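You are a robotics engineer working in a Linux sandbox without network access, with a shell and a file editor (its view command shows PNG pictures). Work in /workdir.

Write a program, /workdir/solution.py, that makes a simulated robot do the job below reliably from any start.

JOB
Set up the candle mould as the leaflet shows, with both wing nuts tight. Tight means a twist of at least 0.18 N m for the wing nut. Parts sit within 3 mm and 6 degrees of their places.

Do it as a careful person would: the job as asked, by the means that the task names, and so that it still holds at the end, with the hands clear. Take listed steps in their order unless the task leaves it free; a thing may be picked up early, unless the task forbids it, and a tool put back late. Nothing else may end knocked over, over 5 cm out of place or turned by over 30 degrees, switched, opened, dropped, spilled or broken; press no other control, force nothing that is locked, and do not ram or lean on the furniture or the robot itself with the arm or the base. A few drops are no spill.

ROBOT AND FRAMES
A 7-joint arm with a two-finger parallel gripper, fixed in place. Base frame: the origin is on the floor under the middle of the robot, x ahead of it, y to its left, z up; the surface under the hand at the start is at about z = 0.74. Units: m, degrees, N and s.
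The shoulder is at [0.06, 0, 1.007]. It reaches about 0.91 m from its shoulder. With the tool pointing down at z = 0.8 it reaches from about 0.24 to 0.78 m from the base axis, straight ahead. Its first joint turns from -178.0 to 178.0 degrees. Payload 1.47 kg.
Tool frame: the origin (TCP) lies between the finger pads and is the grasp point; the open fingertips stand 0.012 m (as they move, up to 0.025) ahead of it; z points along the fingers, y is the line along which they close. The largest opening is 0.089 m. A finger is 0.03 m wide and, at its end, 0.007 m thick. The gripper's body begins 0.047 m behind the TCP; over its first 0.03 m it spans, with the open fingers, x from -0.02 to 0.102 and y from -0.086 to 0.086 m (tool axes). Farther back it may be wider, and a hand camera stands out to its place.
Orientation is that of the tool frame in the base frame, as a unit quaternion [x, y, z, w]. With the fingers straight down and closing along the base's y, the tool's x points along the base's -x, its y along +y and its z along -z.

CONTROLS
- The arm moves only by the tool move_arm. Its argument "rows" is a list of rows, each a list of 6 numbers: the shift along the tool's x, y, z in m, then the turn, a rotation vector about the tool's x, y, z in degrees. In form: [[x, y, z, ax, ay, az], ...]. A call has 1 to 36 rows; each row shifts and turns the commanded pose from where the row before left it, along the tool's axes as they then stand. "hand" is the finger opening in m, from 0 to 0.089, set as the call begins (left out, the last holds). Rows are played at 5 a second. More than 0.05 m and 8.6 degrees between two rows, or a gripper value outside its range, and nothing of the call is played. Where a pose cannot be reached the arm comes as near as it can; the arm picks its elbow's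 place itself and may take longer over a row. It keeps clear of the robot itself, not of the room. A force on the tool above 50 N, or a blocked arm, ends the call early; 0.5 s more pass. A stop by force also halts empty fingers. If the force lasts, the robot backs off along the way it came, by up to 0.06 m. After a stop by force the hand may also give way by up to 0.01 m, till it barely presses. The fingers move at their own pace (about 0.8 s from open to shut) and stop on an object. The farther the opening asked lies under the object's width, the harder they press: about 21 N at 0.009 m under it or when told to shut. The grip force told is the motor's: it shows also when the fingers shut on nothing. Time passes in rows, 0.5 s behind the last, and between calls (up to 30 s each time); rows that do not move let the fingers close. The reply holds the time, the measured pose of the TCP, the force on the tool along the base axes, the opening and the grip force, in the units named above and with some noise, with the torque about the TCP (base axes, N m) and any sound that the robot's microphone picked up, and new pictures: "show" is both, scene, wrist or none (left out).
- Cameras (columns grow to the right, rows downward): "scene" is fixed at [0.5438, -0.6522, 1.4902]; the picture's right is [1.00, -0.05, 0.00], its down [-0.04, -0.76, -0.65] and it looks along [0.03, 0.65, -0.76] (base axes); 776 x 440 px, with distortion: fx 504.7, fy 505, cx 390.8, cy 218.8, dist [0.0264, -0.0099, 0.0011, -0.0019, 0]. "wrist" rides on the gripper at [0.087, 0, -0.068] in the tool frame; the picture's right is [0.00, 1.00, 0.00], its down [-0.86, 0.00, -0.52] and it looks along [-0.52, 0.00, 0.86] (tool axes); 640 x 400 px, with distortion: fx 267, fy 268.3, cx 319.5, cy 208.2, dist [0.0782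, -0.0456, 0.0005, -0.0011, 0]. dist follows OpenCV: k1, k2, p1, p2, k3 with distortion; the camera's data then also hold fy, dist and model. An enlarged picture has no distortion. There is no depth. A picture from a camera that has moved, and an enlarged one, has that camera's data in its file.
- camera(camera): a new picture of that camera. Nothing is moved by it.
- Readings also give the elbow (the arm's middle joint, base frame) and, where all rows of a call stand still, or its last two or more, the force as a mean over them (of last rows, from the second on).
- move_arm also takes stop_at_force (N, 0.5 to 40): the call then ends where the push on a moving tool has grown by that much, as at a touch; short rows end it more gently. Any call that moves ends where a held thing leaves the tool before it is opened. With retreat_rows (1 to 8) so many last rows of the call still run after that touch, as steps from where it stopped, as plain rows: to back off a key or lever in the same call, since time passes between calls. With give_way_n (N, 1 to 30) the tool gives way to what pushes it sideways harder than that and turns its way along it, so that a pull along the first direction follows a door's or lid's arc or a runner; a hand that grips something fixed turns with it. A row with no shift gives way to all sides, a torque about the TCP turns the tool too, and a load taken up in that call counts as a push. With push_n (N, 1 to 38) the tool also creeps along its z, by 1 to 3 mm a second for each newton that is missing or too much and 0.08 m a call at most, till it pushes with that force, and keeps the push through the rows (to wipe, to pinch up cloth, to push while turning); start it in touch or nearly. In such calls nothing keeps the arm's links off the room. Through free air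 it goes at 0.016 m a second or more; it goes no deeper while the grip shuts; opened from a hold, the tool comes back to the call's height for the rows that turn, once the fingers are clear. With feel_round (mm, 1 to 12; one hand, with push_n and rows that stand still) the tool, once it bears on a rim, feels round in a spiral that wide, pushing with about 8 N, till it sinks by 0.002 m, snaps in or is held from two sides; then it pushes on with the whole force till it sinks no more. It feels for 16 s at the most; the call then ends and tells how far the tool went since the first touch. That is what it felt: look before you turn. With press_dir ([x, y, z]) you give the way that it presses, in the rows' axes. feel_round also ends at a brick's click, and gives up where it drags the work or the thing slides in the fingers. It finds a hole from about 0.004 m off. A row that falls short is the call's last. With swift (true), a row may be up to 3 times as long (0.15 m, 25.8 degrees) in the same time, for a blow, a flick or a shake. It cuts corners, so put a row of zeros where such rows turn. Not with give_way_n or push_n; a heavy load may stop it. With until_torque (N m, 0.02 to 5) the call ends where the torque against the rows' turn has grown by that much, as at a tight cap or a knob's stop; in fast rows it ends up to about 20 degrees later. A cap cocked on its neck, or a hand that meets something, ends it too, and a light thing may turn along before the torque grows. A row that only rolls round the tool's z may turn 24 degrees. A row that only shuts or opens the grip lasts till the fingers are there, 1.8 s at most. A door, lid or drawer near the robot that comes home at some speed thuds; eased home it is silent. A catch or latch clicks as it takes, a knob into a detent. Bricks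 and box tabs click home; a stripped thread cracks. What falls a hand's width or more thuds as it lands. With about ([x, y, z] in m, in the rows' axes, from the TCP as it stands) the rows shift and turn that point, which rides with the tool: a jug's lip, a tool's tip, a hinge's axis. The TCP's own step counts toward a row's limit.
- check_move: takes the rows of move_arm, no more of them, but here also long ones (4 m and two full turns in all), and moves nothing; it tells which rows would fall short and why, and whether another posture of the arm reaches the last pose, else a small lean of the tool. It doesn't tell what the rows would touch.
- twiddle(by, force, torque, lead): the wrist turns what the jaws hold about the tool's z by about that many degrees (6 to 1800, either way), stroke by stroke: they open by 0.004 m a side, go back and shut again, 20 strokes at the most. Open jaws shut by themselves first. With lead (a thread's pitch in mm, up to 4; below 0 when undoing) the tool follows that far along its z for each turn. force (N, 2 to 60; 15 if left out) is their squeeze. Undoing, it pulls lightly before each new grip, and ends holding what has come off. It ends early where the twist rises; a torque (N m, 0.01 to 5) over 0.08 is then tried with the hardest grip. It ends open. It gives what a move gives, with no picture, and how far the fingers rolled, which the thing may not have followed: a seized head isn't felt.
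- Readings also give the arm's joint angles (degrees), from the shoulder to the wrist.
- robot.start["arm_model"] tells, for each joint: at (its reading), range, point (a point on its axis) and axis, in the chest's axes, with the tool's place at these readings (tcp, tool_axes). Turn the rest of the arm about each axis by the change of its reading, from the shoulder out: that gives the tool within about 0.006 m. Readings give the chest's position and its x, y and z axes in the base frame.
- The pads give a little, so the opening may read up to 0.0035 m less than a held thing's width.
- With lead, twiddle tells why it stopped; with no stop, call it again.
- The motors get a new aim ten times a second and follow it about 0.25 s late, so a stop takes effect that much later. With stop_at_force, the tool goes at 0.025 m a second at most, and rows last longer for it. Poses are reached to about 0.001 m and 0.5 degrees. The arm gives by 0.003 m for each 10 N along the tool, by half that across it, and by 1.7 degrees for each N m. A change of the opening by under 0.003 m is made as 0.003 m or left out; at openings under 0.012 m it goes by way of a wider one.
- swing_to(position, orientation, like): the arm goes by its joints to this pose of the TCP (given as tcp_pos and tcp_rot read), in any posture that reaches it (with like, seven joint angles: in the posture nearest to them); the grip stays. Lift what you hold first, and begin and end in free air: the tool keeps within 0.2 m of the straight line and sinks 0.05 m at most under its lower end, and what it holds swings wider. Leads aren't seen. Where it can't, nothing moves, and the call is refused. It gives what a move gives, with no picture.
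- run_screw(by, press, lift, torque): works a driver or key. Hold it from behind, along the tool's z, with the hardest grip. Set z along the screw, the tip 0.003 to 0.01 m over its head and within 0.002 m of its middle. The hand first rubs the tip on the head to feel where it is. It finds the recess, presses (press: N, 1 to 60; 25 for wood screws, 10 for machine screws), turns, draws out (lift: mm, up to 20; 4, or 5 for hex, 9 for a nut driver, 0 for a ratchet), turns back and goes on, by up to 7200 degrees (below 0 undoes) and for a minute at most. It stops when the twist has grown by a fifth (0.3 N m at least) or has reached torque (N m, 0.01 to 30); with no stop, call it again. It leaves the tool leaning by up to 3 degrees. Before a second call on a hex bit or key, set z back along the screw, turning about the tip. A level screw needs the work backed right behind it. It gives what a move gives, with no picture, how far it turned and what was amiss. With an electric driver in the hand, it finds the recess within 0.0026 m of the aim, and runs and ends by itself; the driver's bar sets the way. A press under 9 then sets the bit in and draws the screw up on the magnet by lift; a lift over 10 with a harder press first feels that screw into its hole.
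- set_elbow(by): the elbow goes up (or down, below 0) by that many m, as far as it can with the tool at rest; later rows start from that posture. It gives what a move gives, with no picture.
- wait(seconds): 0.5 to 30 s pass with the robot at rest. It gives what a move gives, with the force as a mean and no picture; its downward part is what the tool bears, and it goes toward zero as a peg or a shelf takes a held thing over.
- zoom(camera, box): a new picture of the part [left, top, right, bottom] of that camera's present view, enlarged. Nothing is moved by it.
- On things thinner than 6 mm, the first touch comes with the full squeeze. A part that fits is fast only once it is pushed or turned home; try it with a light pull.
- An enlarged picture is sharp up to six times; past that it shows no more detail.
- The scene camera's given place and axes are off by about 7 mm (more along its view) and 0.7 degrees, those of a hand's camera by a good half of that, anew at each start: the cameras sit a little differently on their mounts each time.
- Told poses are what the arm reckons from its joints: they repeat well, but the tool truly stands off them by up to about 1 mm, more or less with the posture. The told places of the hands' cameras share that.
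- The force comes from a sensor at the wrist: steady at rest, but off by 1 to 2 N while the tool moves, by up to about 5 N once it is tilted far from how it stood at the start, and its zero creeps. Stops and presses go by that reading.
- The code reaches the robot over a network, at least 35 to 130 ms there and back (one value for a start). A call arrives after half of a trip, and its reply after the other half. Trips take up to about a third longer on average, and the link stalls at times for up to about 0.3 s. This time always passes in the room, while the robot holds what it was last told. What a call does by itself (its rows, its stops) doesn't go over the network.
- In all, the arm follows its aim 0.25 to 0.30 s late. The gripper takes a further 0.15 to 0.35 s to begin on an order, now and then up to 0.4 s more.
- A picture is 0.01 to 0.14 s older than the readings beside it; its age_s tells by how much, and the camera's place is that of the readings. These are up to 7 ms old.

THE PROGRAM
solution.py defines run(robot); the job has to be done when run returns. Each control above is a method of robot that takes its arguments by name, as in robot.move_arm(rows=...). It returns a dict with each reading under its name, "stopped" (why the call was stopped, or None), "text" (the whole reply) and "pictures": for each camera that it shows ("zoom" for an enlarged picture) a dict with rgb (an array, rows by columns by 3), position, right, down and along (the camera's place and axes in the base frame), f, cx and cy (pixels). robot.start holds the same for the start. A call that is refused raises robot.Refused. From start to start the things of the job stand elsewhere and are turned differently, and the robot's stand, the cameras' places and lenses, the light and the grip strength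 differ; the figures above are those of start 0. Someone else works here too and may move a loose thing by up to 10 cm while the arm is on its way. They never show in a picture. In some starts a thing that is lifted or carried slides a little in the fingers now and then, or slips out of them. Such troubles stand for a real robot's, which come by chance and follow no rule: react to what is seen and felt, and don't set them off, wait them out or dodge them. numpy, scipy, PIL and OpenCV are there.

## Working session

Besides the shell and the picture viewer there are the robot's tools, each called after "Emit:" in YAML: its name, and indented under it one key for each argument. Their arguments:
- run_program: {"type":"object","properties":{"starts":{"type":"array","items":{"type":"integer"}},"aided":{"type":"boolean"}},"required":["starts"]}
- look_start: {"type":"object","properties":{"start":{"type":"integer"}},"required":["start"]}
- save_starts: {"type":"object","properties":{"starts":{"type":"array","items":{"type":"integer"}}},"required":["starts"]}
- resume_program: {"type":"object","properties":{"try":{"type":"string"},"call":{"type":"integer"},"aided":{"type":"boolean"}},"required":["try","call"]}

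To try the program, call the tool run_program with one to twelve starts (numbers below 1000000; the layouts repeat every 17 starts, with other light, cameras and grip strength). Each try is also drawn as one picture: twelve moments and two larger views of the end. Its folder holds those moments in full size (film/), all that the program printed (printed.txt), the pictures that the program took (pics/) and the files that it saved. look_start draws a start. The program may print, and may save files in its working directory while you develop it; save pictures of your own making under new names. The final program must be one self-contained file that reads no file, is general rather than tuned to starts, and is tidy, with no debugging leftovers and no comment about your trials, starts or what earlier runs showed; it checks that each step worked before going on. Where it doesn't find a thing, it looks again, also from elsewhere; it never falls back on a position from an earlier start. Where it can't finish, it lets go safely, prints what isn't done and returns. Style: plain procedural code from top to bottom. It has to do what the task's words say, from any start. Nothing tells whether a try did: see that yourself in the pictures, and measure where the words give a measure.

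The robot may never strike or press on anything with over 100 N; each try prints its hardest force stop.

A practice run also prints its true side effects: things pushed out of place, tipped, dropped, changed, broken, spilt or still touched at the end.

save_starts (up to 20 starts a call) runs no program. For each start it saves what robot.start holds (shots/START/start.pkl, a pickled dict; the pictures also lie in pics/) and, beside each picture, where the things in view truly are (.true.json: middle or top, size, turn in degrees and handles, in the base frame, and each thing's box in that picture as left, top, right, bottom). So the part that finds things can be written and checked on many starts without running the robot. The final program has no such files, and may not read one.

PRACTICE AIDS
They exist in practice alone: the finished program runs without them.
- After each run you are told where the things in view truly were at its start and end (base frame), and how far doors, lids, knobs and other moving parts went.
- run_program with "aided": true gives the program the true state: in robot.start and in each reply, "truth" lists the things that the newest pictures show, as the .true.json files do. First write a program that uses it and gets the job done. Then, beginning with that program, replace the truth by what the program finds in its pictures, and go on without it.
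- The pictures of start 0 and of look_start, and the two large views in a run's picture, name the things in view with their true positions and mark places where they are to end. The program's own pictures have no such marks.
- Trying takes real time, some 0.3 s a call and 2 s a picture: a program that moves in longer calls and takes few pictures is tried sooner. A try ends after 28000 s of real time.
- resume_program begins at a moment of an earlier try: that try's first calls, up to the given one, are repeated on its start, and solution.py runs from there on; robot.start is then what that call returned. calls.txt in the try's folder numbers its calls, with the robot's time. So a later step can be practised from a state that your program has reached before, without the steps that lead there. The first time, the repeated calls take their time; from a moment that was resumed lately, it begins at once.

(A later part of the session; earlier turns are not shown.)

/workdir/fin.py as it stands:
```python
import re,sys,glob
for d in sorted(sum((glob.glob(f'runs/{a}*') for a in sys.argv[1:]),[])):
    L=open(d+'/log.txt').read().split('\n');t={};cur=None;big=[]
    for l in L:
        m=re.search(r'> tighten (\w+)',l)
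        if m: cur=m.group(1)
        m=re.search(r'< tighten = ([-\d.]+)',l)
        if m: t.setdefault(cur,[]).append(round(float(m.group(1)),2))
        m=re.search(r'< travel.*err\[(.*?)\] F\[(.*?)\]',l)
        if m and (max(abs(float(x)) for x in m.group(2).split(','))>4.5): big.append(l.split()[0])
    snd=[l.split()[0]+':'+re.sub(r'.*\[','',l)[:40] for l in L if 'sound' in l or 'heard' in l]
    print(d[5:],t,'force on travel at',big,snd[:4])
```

```bash
cd /workdir && python3 fin.py 044 2>&1 | tail -20; cat build.sh; diff -r src src_044 && echo same; sh build.sh; wc solution.py; tail -40 solution.py; python3 -c "import ast;ast.parse(open('solution.py').read())"
```

```text
044_start193 {'second': [0.0, 0.32, 0.71], 'first': [0.0, 0.0, 0.0, 0.72, 0.72]} force on travel at [] []
044_start194 {'second': [0.0, 0.0, 0.0, 0.65, 0.65], 'first': [0.0, 0.0, 0.39, 0.26]} force on travel at [] []
044_start195 {'first': [0.0, 0.28, 0.36], 'second': [0.0, 0.0, 0.41, 0.8]} force on travel at [] []
044_start196 {'second': [0.0, 0.0, 0.71, 0.8], 'first': [0.34, 0.72]} force on travel at [] ["370:'heard: thud', 'stopped in row 19: the h"]
044_start197 {'first': [0.0, 0.0, 0.29, 0.65], 'second': [0.0, 0.25, 0.75]} force on travel at [] []
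044_start198 {'second': [0.0, 0.4, 0.55], 'first': [0.0, 0.42, 0.37]} force on travel at [] []
044_start199 {'first': [0.0, 0.0, 0.26, 0.57], 'second': [0.0, 0.0, 0.72, 0.72]} force on travel at [] ["123:'heard: thud', 'stopped in row 8: the he"]
044_start200 {'first': [0.0, 0.0, 0.39, 0.56], 'second': [0.0, 0.0, 0.71, 0.65]} force on travel at [] []
cat src/a_models.py src/b_vision.py src/c_motion.py src/d_plan.py src/e_seek.py src/f_task.py > solution.py
[ "$1" = dbg ] && cat dbg.py >> solution.py
[ "$1" = tort ] && cat dbg.py torture.py >> solution.py && echo "_P=dict($2);_MAX=$3" >> solution.py
python -c "import ast;ast.parse(open('solution.py').read())"; wc -l solution.py
same
1776 solution.py
 1776 11742 88612 solution.py
        work_on([name for name in unplaced if name.split()[-1] == unplaced[0].split()[-1]])
    else:
        fasten(loose)


def withdraw():
    """Leaves the hand empty, open and high above the table."""
    for _ in range(3):
        try:
            if S['held']:
                put_aside()
            travel(HOME, hand=0.06)
            return
        except (RuntimeError, ValueError, S['robot'].Refused) as trouble:
            print('while withdrawing:', trouble)


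def run(robot):
    list_things()
    S.update(robot=robot, held=None, mishap=False, surveys=0, table=TABLE, mount_error=np.eye(4))
    keep(robot.start)
    S['lens'] = picture_record(robot.start['pictures']['wrist'], S['tool'], [])
    swing_home()
    for _ in range(120):
        if not any(what_is_left()):
            break
        try:
            next_move()
        except (RuntimeError, ValueError, robot.Refused) as trouble:
            print('trying again:', trouble)
            S['mishap'] = True
        except LookupError as trouble:
            print('giving up:', trouble)
            break
    withdraw()
    unplaced, loose = what_is_left()
    if unplaced or loose:
        print('not in place:', ', '.join(unplaced) or 'nothing', '- not tight:', ', '.join(loose) or 'nothing')
    else:
        print('the mould is set up and both nuts are tight')
```

Emit:
run_program:
  starts: [201,202,203,204,205,206,207,208,209,210,211,212]

```text
start 201: the program ran to its end; ended at 943 s after 414 calls; force stops 0; side effects: none; picture: runs/045_start201/film.png
truly, at the start (base frame, m): round seal middle [0.58, -0.3, 0.752], turned -164.0 degrees; round mould tube middle [0.655, 0.342, 0.78], turned 164.0 degrees; wick pin middle [0.497, 0.195, 0.797], turned 61.0 degrees; square seal middle [0.489, 0.01, 0.752], turned -18.0 degrees; square mould tube middle [0.572, 0.183, 0.78], turned -168.0 degrees; wick pin middle [0.473, 0.152, 0.797], turned 61.0 degrees; six-sided seal middle [0.661, -0.261, 0.752], turned 36.0 degrees; six-sided mould tube middle [0.662, 0.189, 0.78], turned -120.0 degrees; wick pin middle [0.449, 0.108, 0.797], turned 61.0 degrees; wick bridge middle [0.716, -0.048, 0.747], turned -98.0 degrees; wing nut middle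 [0.367, -0.275, 0.748], turned -18.0 degrees; wing nut middle [0.491, -0.46, 0.748], turned -151.0 degrees; mould base middle [0.605, -0.05, 0.81], turned -90.0 degrees; pin block middle [0.473, 0.152, 0.748], turned -119.0 degrees
truly, at the end (base frame, m): round seal middle [0.605, 0.018, 0.767], turned 138.0 degrees; round mould tube middle [0.606, 0.018, 0.811], turned -141.0 degrees; wick pin middle [0.605, -0.118, 0.821], turned -45.0 degrees; square seal middle [0.605, -0.05, 0.767], turned 90.0 degrees; square mould tube middle [0.605, -0.05, 0.811], turned 90.0 degrees; wick pin middle [0.605, -0.05, 0.821], turned 30.0 degrees; six-sided seal middle [0.605, -0.118, 0.767], turned -150.0 degrees; six-sided mould tube middle [0.606, -0.118, 0.811], turned 150.0 degrees; wick pin middle [0.606, 0.018, 0.821], turned -20.0 degrees; wick bridge middle [0.605, -0.05, 0.858], turned 90.0 degrees; wing nut middle [0.605, 0.069, 0.875], turned -157.0 degrees; wing nut middle [0.605, -0.169, 0.875], turned 129.0 degrees; mould base middle [0.605, -0.05, 0.81], turned -90.0 degrees; pin block middle [0.473, 0.152, 0.748], turned -119.0 degrees
the mould is set up and both nuts are tight

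start 202: the program ran to its end; ended at 936 s after 427 calls; force stops 0; side effects: none; picture: runs/045_start202/film.png
truly, at the start (base frame, m): round seal middle [0.642, -0.325, 0.752], turned -39.0 degrees; round mould tube middle [0.501, 0.32, 0.78], turned 92.0 degrees; wick pin middle [0.582, 0.335, 0.797], turned 112.0 degrees; square seal middle [0.461, 0.001, 0.752], turned 13.0 degrees; square mould tube middle [0.437, 0.208, 0.78], turned 29.0 degrees; wick pin middle [0.601, 0.288, 0.797], turned 112.0 degrees; six-sided seal middle [0.504, -0.144, 0.752], turned -169.0 degrees; six-sided mould tube middle [0.723, 0.187, 0.78], turned 94.0 degrees; wick pin middle [0.62, 0.242, 0.797], turned 112.0 degrees; wick bridge middle [0.728, -0.01, 0.747], turned -89.0 degrees; wing nut middle [0.799, -0.071, 0.748], turned -49.0 degrees; wing nut middle [0.605, -0.246, 0.748], turned 45.0 degrees; mould base middle [0.605, 0.05, 0.81], turned -90.0 degrees; pin block middle [0.601, 0.288, 0.748], turned -68.0 degrees
truly, at the end (base frame, m): round seal middle [0.605, 0.119, 0.767], turned 64.0 degrees; round mould tube middle [0.606, 0.119, 0.811], turned 113.0 degrees; wick pin middle [0.605, -0.018, 0.821], turned -40.0 degrees; square seal middle [0.605, 0.05, 0.767], turned -90.0 degrees; square mould tube middle [0.605, 0.05, 0.811], turned 90.0 degrees; wick pin middle [0.606, 0.05, 0.821], turned 90.0 degrees; six-sided seal middle [0.605, -0.018, 0.767], turned -90.0 degrees; six-sided mould tube middle [0.605, -0.018, 0.811], turned -30.0 degrees; wick pin middle [0.606, 0.119, 0.821], turned 95.0 degrees; wick bridge middle [0.605, 0.05, 0.858], turned 90.0 degrees; wing nut middle [0.605, -0.069, 0.875], turned 166.0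 degrees; wing nut middle [0.605, 0.169, 0.874], turned 178.0 degrees; mould base middle [0.605, 0.05, 0.81], turned -90.0 degrees; pin block middle [0.601, 0.288, 0.748], turned -68.0 degrees
the mould is set up and both nuts are tight

start 203: the program ran to its end; ended at 1378 s after 598 calls; force stops 0; side effects: none; picture: runs/045_start203/film.png
truly, at the start (base frame, m): round seal middle [0.764, -0.012, 0.752], turned 136.0 degrees; round mould tube middle [0.782, 0.379, 0.78], turned 99.0 degrees; wick pin middle [0.612, 0.35, 0.797], turned 73.0 degrees; square seal middle [0.636, -0.338, 0.752], turned -86.0 degrees; square mould tube middle [0.572, 0.476, 0.78], turned 104.0 degrees; wick pin middle [0.598, 0.302, 0.797], turned 73.0 degrees; six-sided seal middle [0.661, -0.148, 0.752], turned -79.0 degrees; six-sided mould tube middle [0.759, 0.2, 0.78], turned -38.0 degrees; wick pin middle [0.583, 0.254, 0.797], turned 73.0 degrees; wick bridge middle [0.48, 0.103, 0.747], turned 100.0 degrees; wing nut middle [0.549, -0.121, 0.748], turned -151.0 degrees; wing nut middle [0.712, -0.225, 0.748], turned -110.0 degrees
truly, at the end (base frame, m): round seal middle [0.605, 0.118, 0.767], turned -151.0 degrees; round mould tube middle [0.606, 0.118, 0.811], turned -147.0 degrees; wick pin middle [0.605, -0.018, 0.821], turned 90.0 degrees; square seal middle [0.605, 0.05, 0.767], turned -90.0 degrees; square mould tube middle [0.605, 0.05, 0.811], turned 180.0 degrees; wick pin middle [0.605, 0.05, 0.821], turned 29.0 degrees; six-sided seal middle [0.605, -0.018, 0.767], turned 30.0 degrees; six-sided mould tube middle [0.605, -0.018, 0.811], turned -150.0 degrees; wick pin middle [0.606, 0.118, 0.821], turned 95.0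 degrees; wick bridge middle [0.606, 0.05, 0.858], turned 90.0 degrees; wing nut middle [0.605, 0.169, 0.875], turned -158.0 degrees; wing nut middle [0.605, -0.069, 0.875], turned 100.0 degrees; mould base middle [0.605, 0.05, 0.81], turned -90.0 degrees; pin block middle [0.598, 0.301, 0.748], turned -107.0 degrees
trying again: the square seal slipped out of the fingers
trying again: the square seal slipped out of the fingers
trying again: the first nut slipped out of the fingers
the mould is set up and both nuts are tight

start 204: the program ran to its end; ended at 1008 s after 449 calls; force stops 0; side effects: none; picture: runs/045_start204/film.png
truly, at the start (base frame, m): round seal middle [0.644, -0.338, 0.752], turned -49.0 degrees; round mould tube middle [0.863, 0.264, 0.78], turned -135.0 degrees; wick pin middle [0.536, 0.219, 0.797], turned 85.0 degrees; square seal middle [0.481, -0.086, 0.752], turned -27.0 degrees; square mould tube middle [0.599, 0.434, 0.78], turned 152.0 degrees; wick pin middle [0.531, 0.17, 0.797], turned 85.0 degrees; six-sided seal middle [0.705, -0.207, 0.752], turned 88.0 degrees; six-sided mould tube middle [0.673, 0.188, 0.78], turned 22.0 degrees; wick pin middle [0.527, 0.12, 0.797], turned 85.0 degrees; wick bridge middle [0.812, 0.023, 0.747], turned -100.0 degrees; wing nut middle [0.551, -0.304, 0.748], turned 125.0 degrees; wing nut middle [0.514, -0.195, 0.748], turned 124.0 degrees; pin block middle [0.531, 0.17, 0.748], turned -95.0 degrees; mould base middle [0.655, 0.0, 0.81], turned -90.0 degrees
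truly, at the end (base frame, m): round seal middle [0.655, 0.068, 0.767], turned 176.0 degrees; round mould tube middle [0.656, 0.068, 0.811], turned -4.0 degrees; wick pin middle [0.655, -0.068, 0.821], turned -30.0 degrees; square seal middle [0.655, 0.0, 0.767], turned 0.0 degrees; square mould tube middle [0.655, 0.0, 0.811], turned 0.0 degrees; wick pin middle [0.656, 0.0, 0.821], turned 30.0 degrees; six-sided seal middle [0.655, -0.068, 0.767], turned -90.0 degrees; six-sided mould tube middle [0.655, -0.068, 0.811], turned -149.0 degrees; wick pin middle [0.656, 0.068, 0.821], turned 130.0 degrees; wick bridge middle [0.655, 0.0, 0.858], turned 90.0 degrees; wing nut middle [0.655, -0.119, 0.875], turned 56.0 degrees; wing nut middle [0.655, 0.119, 0.875], turned -125.0 degrees; mould base middle [0.655, 0.0, 0.81], turned -90.0 degrees; pin block middle [0.531, 0.17, 0.748], turned -95.0 degrees
the mould is set up and both nuts are tight

start 205: the program ran to its end; ended at 1012 s after 449 calls; force stops 0; side effects: none; picture: runs/045_start205/film.png
truly, at the start (base frame, m): round seal middle [0.603, -0.346, 0.752], turned 78.0 degrees; round mould tube middle [0.768, 0.309, 0.78], turned 49.0 degrees; wick pin middle [0.465, 0.279, 0.797], turned 101.0 degrees; square seal middle [0.705, -0.014, 0.752], turned -145.0 degrees; square mould tube middle [0.655, 0.232, 0.78], turned -143.0 degrees; wick pin middle [0.474, 0.23, 0.797], turned 101.0 degrees; six-sided seal middle [0.68, -0.21, 0.752], turned 33.0 degrees; six-sided mould tube middle [0.429, 0.028, 0.78], turned -117.0 degrees; wick pin middle [0.484, 0.181, 0.797], turned 101.0 degrees; wick bridge middle [0.784, -0.008, 0.747], turned 96.0 degrees; wing nut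 middle [0.476, -0.126, 0.748], turned -33.0 degrees; wing nut middle [0.631, -0.483, 0.748], turned 148.0 degrees; pin block middle [0.474, 0.23, 0.748], turned -79.0 degrees; mould base middle [0.605, 0.0, 0.81], turned -90.0 degrees
truly, at the end (base frame, m): round seal middle [0.605, 0.068, 0.767], turned -174.0 degrees; round mould tube middle [0.605, 0.069, 0.811], turned 111.0 degrees; wick pin middle [0.606, -0.068, 0.821], turned -24.0 degrees; square seal middle [0.605, 0.0, 0.767], turned -90.0 degrees; square mould tube middle [0.606, 0.0, 0.811], turned 90.0 degrees; wick pin middle [0.606, 0.0, 0.821], turned 30.0 degrees; six-sided seal middle [0.606, -0.068, 0.767], turned -150.0 degrees; six-sided mould tube middle [0.606, -0.068, 0.811], turned -150.0 degrees; wick pin middle [0.606, 0.068, 0.821], turned 141.0 degrees; wick bridge middle [0.605, 0.0, 0.858], turned -90.0 degrees; wing nut middle [0.605, 0.119, 0.875], turned -77.0 degrees; wing nut middle [0.605, -0.119, 0.874], turned 75.0 degrees; mould base middle [0.605, 0.0, 0.81], turned -90.0 degrees; pin block middle [0.474, 0.23, 0.748], turned -79.0 degrees
the mould is set up and both nuts are tight

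start 206: the program ran to its end; ended at 1254 s after 514 calls; force stops 0; side effects: none; picture: runs/045_start206/film.png
truly, at the start (base frame, m): round seal middle [0.66, -0.233, 0.752], turned -150.0 degrees; round mould tube middle [0.825, 0.422, 0.78], turned 16.0 degrees; wick pin middle [0.539, 0.357, 0.797], turned 68.0 degrees; square seal middle [0.456, -0.044, 0.752], turned 117.0 degrees; square mould tube middle [0.626, 0.333, 0.78], turned -46.0 degrees; wick pin middle [0.52, 0.311, 0.797], turned 68.0 degrees; six-sided seal middle [0.749, -0.189, 0.752], turned 31.0 degrees; six-sided mould tube middle [0.686, 0.5, 0.78], turned -7.0 degrees; wick pin middle [0.501, 0.265, 0.797], turned 68.0 degrees; wick bridge middle [0.725, -0.001, 0.747], turned 102.0 degrees; wing nut middle [0.593, -0.313, 0.748], turned 15.0 degrees; wing nut middle [0.556, -0.122, 0.748], turned -150.0 degrees
truly, at the end (base frame, m): round seal middle [0.605, 0.119, 0.767], turned 98.0 degrees; round mould tube middle [0.606, 0.118, 0.811], turned 104.0 degrees; wick pin middle [0.606, -0.018, 0.821], turned 90.0 degrees; square seal middle [0.606, 0.05, 0.767], turned 0.0 degrees; square mould tube middle [0.606, 0.05, 0.811], turned 0.0 degrees; wick pin middle [0.606, 0.05, 0.821], turned 30.0 degrees; six-sided seal middle [0.605, -0.018, 0.767], turned 30.0 degrees; six-sided mould tube middle [0.606, -0.018, 0.811], turned -90.0 degrees; wick pin middle [0.605, 0.119, 0.821], turned 103.0 degrees; wick bridge middle [0.606, 0.049, 0.858], turned -90.0 degrees; wing nut middle [0.605, 0.169, 0.875], turned -95.0 degrees; wing nut middle [0.605, -0.069, 0.875], turned -147.0 degrees; mould base middle [0.605, 0.05, 0.81], turned -90.0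 degrees; pin block middle [0.52, 0.311, 0.748], turned -112.0 degrees
trying again: the second nut slipped out of the fingers
the mould is set up and both nuts are tight

start 207: the program ran to its end; ended at 1000 s after 456 calls; force stops 0; side effects: none; picture: runs/045_start207/film.png
truly, at the start (base frame, m): round seal middle [0.733, -0.488, 0.752], turned 70.0 degrees; round mould tube middle [0.759, 0.243, 0.78], turned 103.0 degrees; wick pin middle [0.678, 0.237, 0.797], turned 88.0 degrees; square seal middle [0.717, -0.268, 0.752], turned 108.0 degrees; square mould tube middle [0.626, 0.312, 0.78], turned -147.0 degrees; wick pin middle [0.677, 0.187, 0.797], turned 88.0 degrees; six-sided seal middle [0.586, -0.301, 0.752], turned -52.0 degrees; six-sided mould tube middle [0.382, 0.113, 0.78], turned 99.0 degrees; wick pin middle [0.675, 0.137, 0.797], turned 88.0 degrees; wick bridge middle [0.529, 0.017, 0.747], turned -89.0 degrees; wing nut middle [0.776, -0.065, 0.748], turned -71.0 degrees; wing nut middle [0.521, -0.388, 0.748], turned 79.0 degrees
truly, at the end (base frame, m): round seal middle [0.605, 0.018, 0.767], turned 75.0 degrees; round mould tube middle [0.606, 0.018, 0.811], turned -174.0 degrees; wick pin middle [0.605, -0.118, 0.821], turned -45.0 degrees; square seal middle [0.605, -0.05, 0.767], turned 90.0 degrees; square mould tube middle [0.605, -0.05, 0.811], turned 90.0 degrees; wick pin middle [0.605, -0.05, 0.821], turned 30.0 degrees; six-sided seal middle [0.604, -0.118, 0.767], turned 90.0 degrees; six-sided mould tube middle [0.605, -0.118, 0.811], turned 150.0 degrees; wick pin middle [0.605, 0.018, 0.821], turned 136.0 degrees; wick bridge middle [0.605, -0.05, 0.858], turned 90.0 degrees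; wing nut middle [0.604, -0.169, 0.875], turned -3.0 degrees; wing nut middle [0.605, 0.069, 0.875], turned -76.0 degrees; mould base middle [0.604, -0.05, 0.81], turned -90.0 degrees; pin block middle [0.677, 0.187, 0.748], turned -92.0 degrees
the mould is set up and both nuts are tight

start 208: the program ran to its end; ended at 916 s after 426 calls; force stops 0; side effects: none; picture: runs/045_start208/film.png
truly, at the start (base frame, m): round seal middle [0.44, -0.236, 0.752], turned -113.0 degrees; round mould tube middle [0.532, 0.248, 0.78], turned 70.0 degrees; wick pin middle [0.611, 0.335, 0.797], turned 119.0 degrees; square seal middle [0.533, -0.359, 0.752], turned -99.0 degrees; square mould tube middle [0.405, 0.252, 0.78], turned 11.0 degrees; wick pin middle [0.636, 0.292, 0.797], turned 119.0 degrees; six-sided seal middle [0.755, -0.416, 0.752], turned 28.0 degrees; six-sided mould tube middle [0.748, 0.174, 0.78], turned -177.0 degrees; wick pin middle [0.661, 0.248, 0.797], turned 119.0 degrees; wick bridge middle [0.746, -0.169, 0.747], turned -100.0 degrees; wing nut middle [0.751, 0.071, 0.748], turned -175.0 degrees; wing nut middle [0.669, -0.229, 0.748], turned -115.0 degrees; mould base middle [0.605, 0.05, 0.81], turned -90.0 degrees; pin block middle [0.636, 0.292, 0.748], turned -61.0 degrees
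truly, at the end (base frame, m): round seal middle [0.605, 0.118, 0.767], turned 20.0 degrees; round mould tube middle [0.605, 0.119, 0.811], turned 123.0 degrees; wick pin middle [0.605, -0.018, 0.821], turned 30.0 degrees; square seal middle [0.605, 0.051, 0.767], turned -180.0 degrees; square mould tube middle [0.605, 0.051, 0.811], turned 90.0 degrees; wick pin middle [0.605, 0.05, 0.821], turned 150.0 degrees; six-sided seal middle [0.605, -0.018, 0.767], turned 90.0 degrees; six-sided mould tube middle [0.605, -0.018, 0.811], turned 90.0 degrees; wick pin middle [0.605, 0.118, 0.821], turned -144.0 degrees; wick bridge middle [0.605, 0.051, 0.858], turned 90.0 degrees; wing nut middle [0.605, -0.069, 0.875], turned 153.0 degrees; wing nut middle [0.604, 0.169, 0.875], turned -118.0 degrees; mould base middle [0.605, 0.05, 0.81], turned -90.0 degrees; pin block middle [0.636, 0.292, 0.748], turned -61.0 degrees
the mould is set up and both nuts are tight

start 209: the program ran to its end; ended at 1002 s after 464 calls; force stops 0; side effects: none; picture: runs/045_start209/film.png
truly, at the start (base frame, m): round seal middle [0.692, -0.303, 0.752], turned 72.0 degrees; round mould tube middle [0.755, 0.113, 0.78], turned 118.0 degrees; wick pin middle [0.454, 0.257, 0.797], turned 114.0 degrees; square seal middle [0.592, -0.465, 0.752], turned -159.0 degrees; square mould tube middle [0.736, 0.263, 0.78], turned -39.0 degrees; wick pin middle [0.474, 0.211, 0.797], turned 114.0 degrees; six-sided seal middle [0.499, -0.134, 0.752], turned 174.0 degrees; six-sided mould tube middle [0.709, -0.138, 0.78], turned 70.0 degrees; wick pin middle [0.494, 0.165, 0.797], turned 114.0 degrees; wick bridge middle [0.807, -0.174, 0.747], turned -87.0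 degrees; wing nut middle [0.492, -0.276, 0.748], turned 138.0 degrees; wing nut middle [0.621, -0.248, 0.748], turned -152.0 degrees; mould base middle [0.605, -0.05, 0.81], turned -90.0 degrees; pin block middle [0.474, 0.211, 0.748], turned -66.0 degrees
truly, at the end (base frame, m): round seal middle [0.605, 0.018, 0.767], turned 153.0 degrees; round mould tube middle [0.606, 0.018, 0.811], turned -149.0 degrees; wick pin middle [0.605, -0.118, 0.821], turned -30.0 degrees; square seal middle [0.605, -0.05, 0.767], turned 180.0 degrees; square mould tube middle [0.605, -0.05, 0.811], turned 180.0 degrees; wick pin middle [0.605, -0.05, 0.821], turned 30.0 degrees; six-sided seal middle [0.605, -0.118, 0.767], turned 30.0 degrees; six-sided mould tube middle [0.605, -0.118, 0.811], turned -30.0 degrees; wick pin middle [0.606, 0.018, 0.821], turned 156.0 degrees; wick bridge middle [0.606, -0.05, 0.858], turned -90.0 degrees; wing nut middle [0.605, 0.069, 0.875], turned -75.0 degrees; wing nut middle [0.605, -0.169, 0.875], turned 115.0 degrees; mould base middle [0.605, -0.05, 0.81], turned -90.0 degrees; pin block middle [0.474, 0.211, 0.748], turned -66.0 degrees
trying again: the bridge slipped out of the fingers
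the mould is set up and both nuts are tight

start 210: the program ran to its end; ended at 928 s after 434 calls; force stops 0; side effects: none; picture: runs/045_start210/film.png
truly, at the start (base frame, m): round seal middle [0.553, -0.018, 0.752], turned -138.0 degrees; round mould tube middle [0.664, 0.526, 0.78], turned -20.0 degrees; wick pin middle [0.473, 0.473, 0.797], turned 127.0 degrees; square seal middle [0.727, 0.063, 0.752], turned 97.0 degrees; square mould tube middle [0.437, 0.561, 0.78], turned -54.0 degrees; wick pin middle [0.503, 0.432, 0.797], turned 127.0 degrees; six-sided seal middle [0.863, -0.015, 0.752], turned 176.0 degrees; six-sided mould tube middle [0.69, 0.305, 0.78], turned -83.0 degrees; wick pin middle [0.533, 0.392, 0.797], turned 127.0 degrees; wick bridge middle [0.485, 0.194, 0.747], turned 106.0 degrees; wing nut middle [0.753, -0.107, 0.748], turned -136.0 degrees; wing nut middle [0.487, -0.186, 0.748], turned -175.0 degrees
truly, at the end (base frame, m): round seal middle [0.605, 0.269, 0.767], turned -71.0 degrees; round mould tube middle [0.606, 0.269, 0.811], turned 38.0 degrees; wick pin middle [0.605, 0.132, 0.821], turned 91.0 degrees; square seal middle [0.605, 0.201, 0.767], turned 90.0 degrees; square mould tube middle [0.605, 0.201, 0.811], turned 0.0 degrees; wick pin middle [0.605, 0.201, 0.821], turned 45.0 degrees; six-sided seal middle [0.605, 0.132, 0.767], turned -30.0 degrees; six-sided mould tube middle [0.605, 0.133, 0.811], turned -30.0 degrees; wick pin middle [0.606, 0.268, 0.821], turned 164.0 degrees; wick bridge middle [0.604, 0.2, 0.858], turned 90.0 degrees; wing nut middle [0.605, 0.081, 0.875], turned -164.0 degrees; wing nut middle [0.605, 0.319, 0.875], turned -102.0 degrees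; mould base middle [0.605, 0.2, 0.81], turned -90.0 degrees
the mould is set up and both nuts are tight

start 211: the program ran to its end; ended at 960 s after 450 calls; force stops 0; side effects: none; picture: runs/045_start211/film.png
truly, at the start (base frame, m): round seal middle [0.758, -0.444, 0.752], turned -170.0 degrees; round mould tube middle [0.9, 0.179, 0.78], turned 52.0 degrees; wick pin middle [0.575, 0.083, 0.797], turned 79.0 degrees; square seal middle [0.711, -0.293, 0.752], turned -1.0 degrees; square mould tube middle [0.669, 0.145, 0.78], turned 100.0 degrees; wick pin middle [0.566, 0.034, 0.797], turned 79.0 degrees; six-sided seal middle [0.41, -0.445, 0.752], turned 10.0 degrees; six-sided mould tube middle [0.591, 0.255, 0.78], turned 127.0 degrees; wick pin middle [0.557, -0.016, 0.797], turned 79.0 degrees; wick bridge middle [0.759, 0.065, 0.747], turned 99.0 degrees; wing nut middle [0.722, -0.163, 0.748], turned -8.0 degrees; wing nut middle [0.497, -0.156, 0.748], turned -23.0 degrees; mould base middle [0.605, -0.2, 0.81], turned -90.0 degrees
truly, at the end (base frame, m): round seal middle [0.606, -0.132, 0.767], turned 180.0 degrees; round mould tube middle [0.605, -0.131, 0.811], turned -132.0 degrees; wick pin middle [0.605, -0.268, 0.821], turned -31.0 degrees; square seal middle [0.605, -0.2, 0.767], turned 0.0 degrees; square mould tube middle [0.606, -0.2, 0.811], turned 0.0 degrees; wick pin middle [0.606, -0.2, 0.821], turned 14.0 degrees; six-sided seal middle [0.605, -0.267, 0.767], turned 150.0 degrees; six-sided mould tube middle [0.605, -0.267, 0.811], turned 30.0 degrees; wick pin middle [0.606, -0.132, 0.821], turned 15.0 degrees; wick bridge middle [0.605, -0.2, 0.858], turned 90.0 degrees; wing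 nut middle [0.605, -0.319, 0.875], turned 116.0 degrees; wing nut middle [0.605, -0.081, 0.875], turned -172.0 degrees; pin block middle [0.566, 0.034, 0.748], turned -101.0 degrees; mould base middle [0.605, -0.2, 0.81], turned -90.0 degrees
the mould is set up and both nuts are tight

start 212: the program ran to its end; ended at 1440 s after 614 calls; force stops 0; side effects: none; picture: runs/045_start212/film.png
truly, at the start (base frame, m): round seal middle [0.688, -0.065, 0.752], turned -103.0 degrees; round mould tube middle [0.443, 0.6, 0.78], turned 23.0 degrees; wick pin middle [0.494, 0.508, 0.797], turned 117.0 degrees; square seal middle [0.775, -0.002, 0.752], turned 87.0 degrees; square mould tube middle [0.664, 0.499, 0.78], turned -123.0 degrees; wick pin middle [0.516, 0.464, 0.797], turned 117.0 degrees; six-sided seal middle [0.589, -0.189, 0.752], turned 170.0 degrees; six-sided mould tube middle [0.404, 0.251, 0.78], turned 124.0 degrees; wick pin middle [0.539, 0.419, 0.797], turned 117.0 degrees; wick bridge middle [0.761, 0.248, 0.747], turned 123.0 degrees; wing nut middle [0.497, 0.092, 0.748], turned -58.0 degrees; wing nut middle [0.561, 0.006, 0.748], turned -115.0 degrees
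truly, at the end (base frame, m): round seal middle [0.605, 0.268, 0.767], turned -53.0 degrees; round mould tube middle [0.605, 0.268, 0.811], turned 62.0 degrees; wick pin middle [0.605, 0.132, 0.821], turned 39.0 degrees; square seal middle [0.605, 0.2, 0.767], turned 0.0 degrees; square mould tube middle [0.605, 0.2, 0.811], turned -90.0 degrees; wick pin middle [0.605, 0.2, 0.821], turned 45.0 degrees; six-sided seal middle [0.605, 0.132, 0.767], turned -90.0 degrees; six-sided mould tube middle [0.605, 0.133, 0.811], turned 30.0 degrees; wick pin middle [0.605, 0.268, 0.821], turned 150.0 degrees; wick bridge middle [0.605, 0.2, 0.858], turned -90.0 degrees; wing nut middle [0.605, 0.319, 0.875], turned -47.0 degrees; wing nut middle [0.605, 0.081, 0.875], turned 97.0 degrees; mould base middle [0.605, 0.2, 0.81], turned -90.0 degrees
trying again: the square seal could not be lined up
trying again: the square seal slipped out of the fingers
trying again: the six-sided pin slipped out of the fingers
trying again: the six-sided tube slipped out of the fingers
trying again: the second nut slipped out of the fingers
the mould is set up and both nuts are tight
```

```bash
cd /workdir && ls runs/045_start212 && grep -n -i twiddle runs/045_start212/calls.txt | cut -c1-300 | tail -12; cat fin.py; grep -n "def tighten" -A60 solution.py | head -120
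```

```text
calls.txt
film
film.png
pics
printed.txt
solution.py
import re,sys,glob
for d in sorted(sum((glob.glob(f'runs/{a}*') for a in sys.argv[1:]),[])):
    L=open(d+'/log.txt').read().split('\n');t={};cur=None;big=[]
    for l in L:
        m=re.search(r'> tighten (\w+)',l)
        if m: cur=m.group(1)
        m=re.search(r'< tighten = ([-\d.]+)',l)
        if m: t.setdefault(cur,[]).append(round(float(m.group(1)),2))
        m=re.search(r'< travel.*err\[(.*?)\] F\[(.*?)\]',l)
        if m and (max(abs(float(x)) for x in m.group(2).split(','))>4.5): big.append(l.split()[0])
    snd=[l.split()[0]+':'+re.sub(r'.*\[','',l)[:40] for l in L if 'sound' in l or 'heard' in l]
    print(d[5:],t,'force on travel at',big,snd[:4])
1668:def tighten(name, roll):
1669-    """Takes the nut by the flats of its wings and turns it on; returns the twist that it then withstands."""
1670-    held = 0.0
1671-    if reach_nut(name, 0.0122 + reach_of_tips(0.0045), (roll + 90 + 150) % 180 - 150, 0.018):
1672-        rest = S['reply']['torque'][2]
1673-        set_hand(0.0)
1674-        if S['width'] > 0.003 and follow(rolls(125, 3.5, PITCH), until_torque=TWIST):
1675-            follow([S['aim'] @ turn(z=2)] * 3)
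1676-            held = S['reply']['torque'][2] - rest
1677-    set_hand(0.02)
1678-    rise(0.025)
1679-    return held
1680-
1681-
1682-def fasten(names):
1683-    """Turns the higher of the loose nuts further down, so that the bridge stays level."""
1684-    name = max(names, key=lambda name: seat_error(name)[1] - THINGS[name]['tight'])
1685-    roll, height = see_nut(name)
1686-    strokes = int((height - 0.0005) / (PITCH / 2))
1687-    if strokes > 0:
1688-        run_down(name, roll, strokes)
1689-    else:
1690-        THINGS[name]['tight'] += tighten(name, roll) > 0.22
1691-    put(name, shift(z=-max(strokes, 0.7) * PITCH / 2) @ THINGS[name]['pose'])
1692-
1693-
1694-# ---------------------------------------------------------------- the job
1695-
1696-def list_things():
1697-    """Every part with what it goes onto and where. Heights above that place: entry, where its way in begins;
1698-    short, where the fingers can take it no further; slack, where they may let go; tolerance, where it may end.
1699-    push is the force that it may take."""
1700-    def add(name, kind, onto=None, x=0, z=0, entry=0, short=0, slack=0, tolerance=0, push=0):
1701-        THINGS[name] = dict(kind=kind, onto=onto, at=shift(x / 1000, 0, z / 1000), entry=entry / 1000,
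1702-                            short=shift(z=short / 1000), slack=slack / 1000, tolerance=tolerance / 1000, push=push,
1703-                            pose=None, last=None, on=None, done=False, moved=False, strayed=False, misses=0, tight=0)
1704-
1705-    THINGS.clear()
1706-    for name in ('base', 'leaflet', 'block'):
1707-        add(name, name)
1708-    for shape in SIDES:
1709-        seal = f'{shape} seal'
1710-        add(seal, seal, 'base', SEAT_X[shape], 15, entry=6.2, short=4, slack=5.1, tolerance=1.3)
1711-        add(f'{shape} pin', 'pin', seal, 0, 13, entry=12, slack=2, tolerance=2.5, push=20)
1712-        add(f'{shape} tube', f'{shape} tube', seal, 0, 16, entry=9, slack=6, tolerance=1.3, push=16)
1713-    add('bridge', 'bridge', 'base', 0, 111, entry=28, slack=2, tolerance=1.5, push=8)
1714-    for name, x in zip(NUTS, STUD_X):
1715-        add(name, 'nut', 'base', x, 131, entry=8, slack=3.5, tolerance=3)
1716-
1717-
1718-def what_is_left():
1719-    """The parts that are not yet in their places, and the nuts that have not yet twice withstood the twist."""
1720-    return ([name for step in STEPS for name in THINGS if step in name and not THINGS[name]['done']],
1721-            [name for name in NUTS if THINGS[name]['tight'] < 2])
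1722-
1723-
1724-def next_move():
1725-    """Does the next piece of the job, in the leaflet's order."""
1726-    unplaced, loose = what_is_left()
1727-    lost = [name for name, thing in THINGS.items() if thing['pose'] is None]
1728-    if S['held'] and 'base' not in lost:
```

View /workdir/runs/045_start212/film.png

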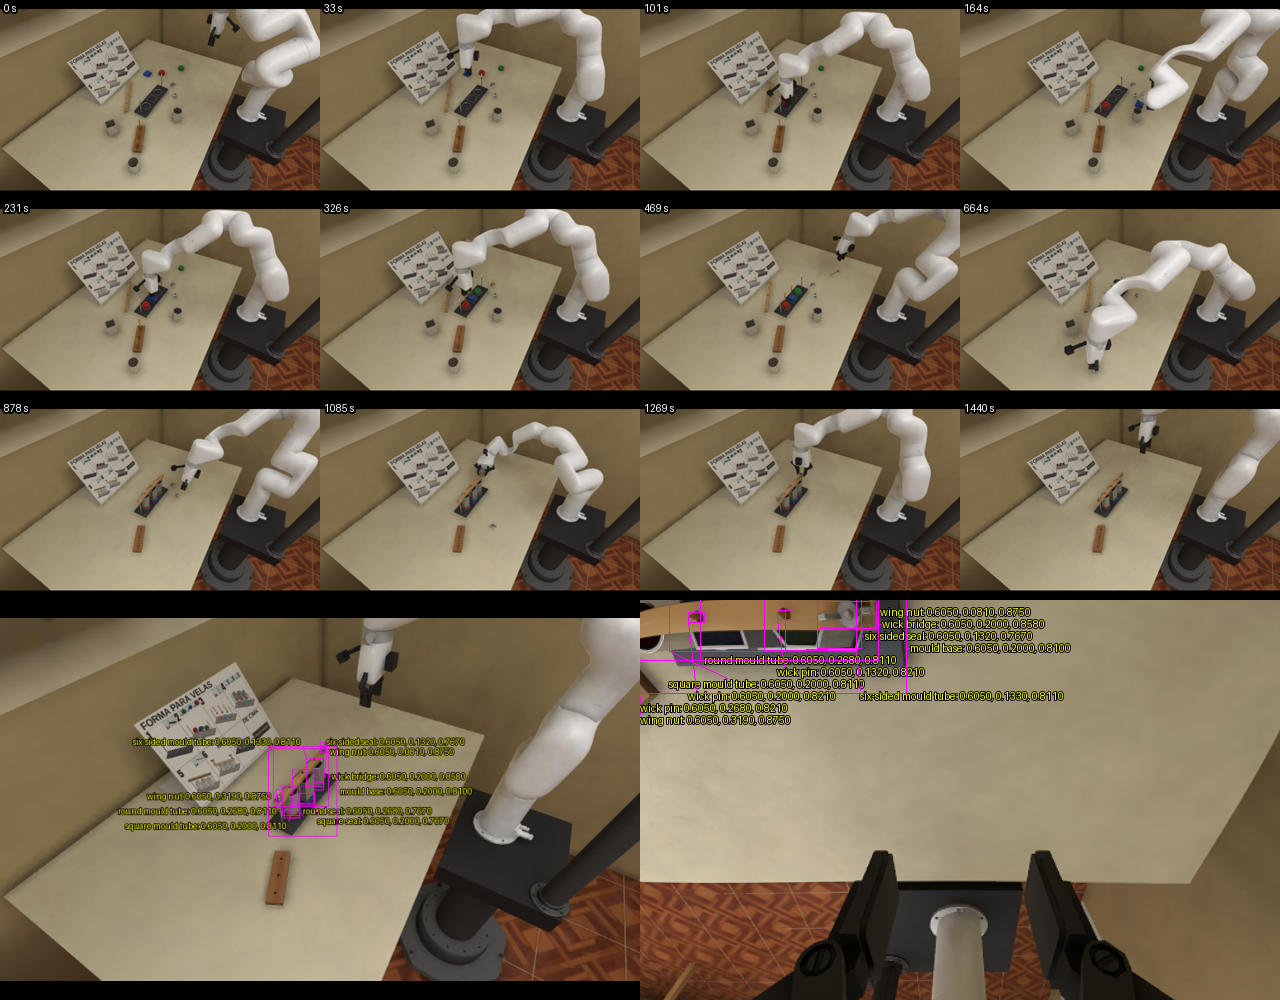

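View /workdir/runs/045_start203/film.png

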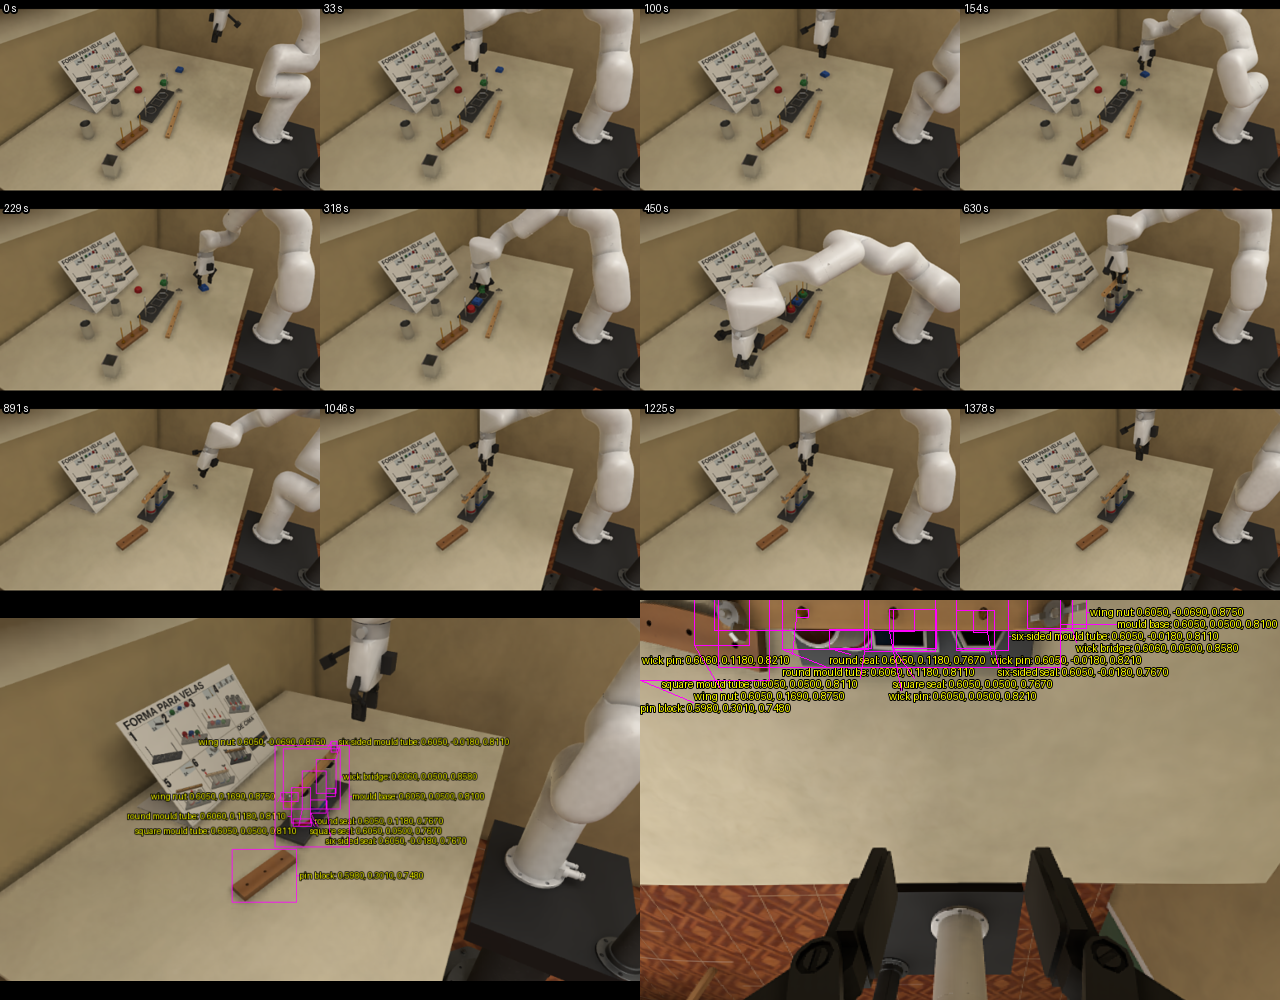

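```bash
cd /workdir && cmp solution.py runs/045_start212/solution.py && echo identical; grep -n -E "^(import|from) " solution.py; grep -n -i -E "open\(|pickle|imwrite|imread|np\.(load|save)|truth|debug|TODO" solution.py; cat runs/045_start*/printed.txt | sort | uniq -c; grep -l slipped runs/045_start*/printed.txt | wc -l; grep -h slipped runs/045_start*/printed.txt | wc -l
```

```text
identical
6:from itertools import product
8:import cv2
9:import numpy as np
10:from scipy.ndimage import maximum_filter1d
11:from scipy.spatial.transform import Rotation
     12 the mould is set up and both nuts are tight
      1 trying again: the bridge slipped out of the fingers
      1 trying again: the first nut slipped out of the fingers
      2 trying again: the second nut slipped out of the fingers
      1 trying again: the six-sided pin slipped out of the fingers
      1 trying again: the six-sided tube slipped out of the fingers
      1 trying again: the square seal could not be lined up
      3 trying again: the square seal slipped out of the fingers
4
9
```

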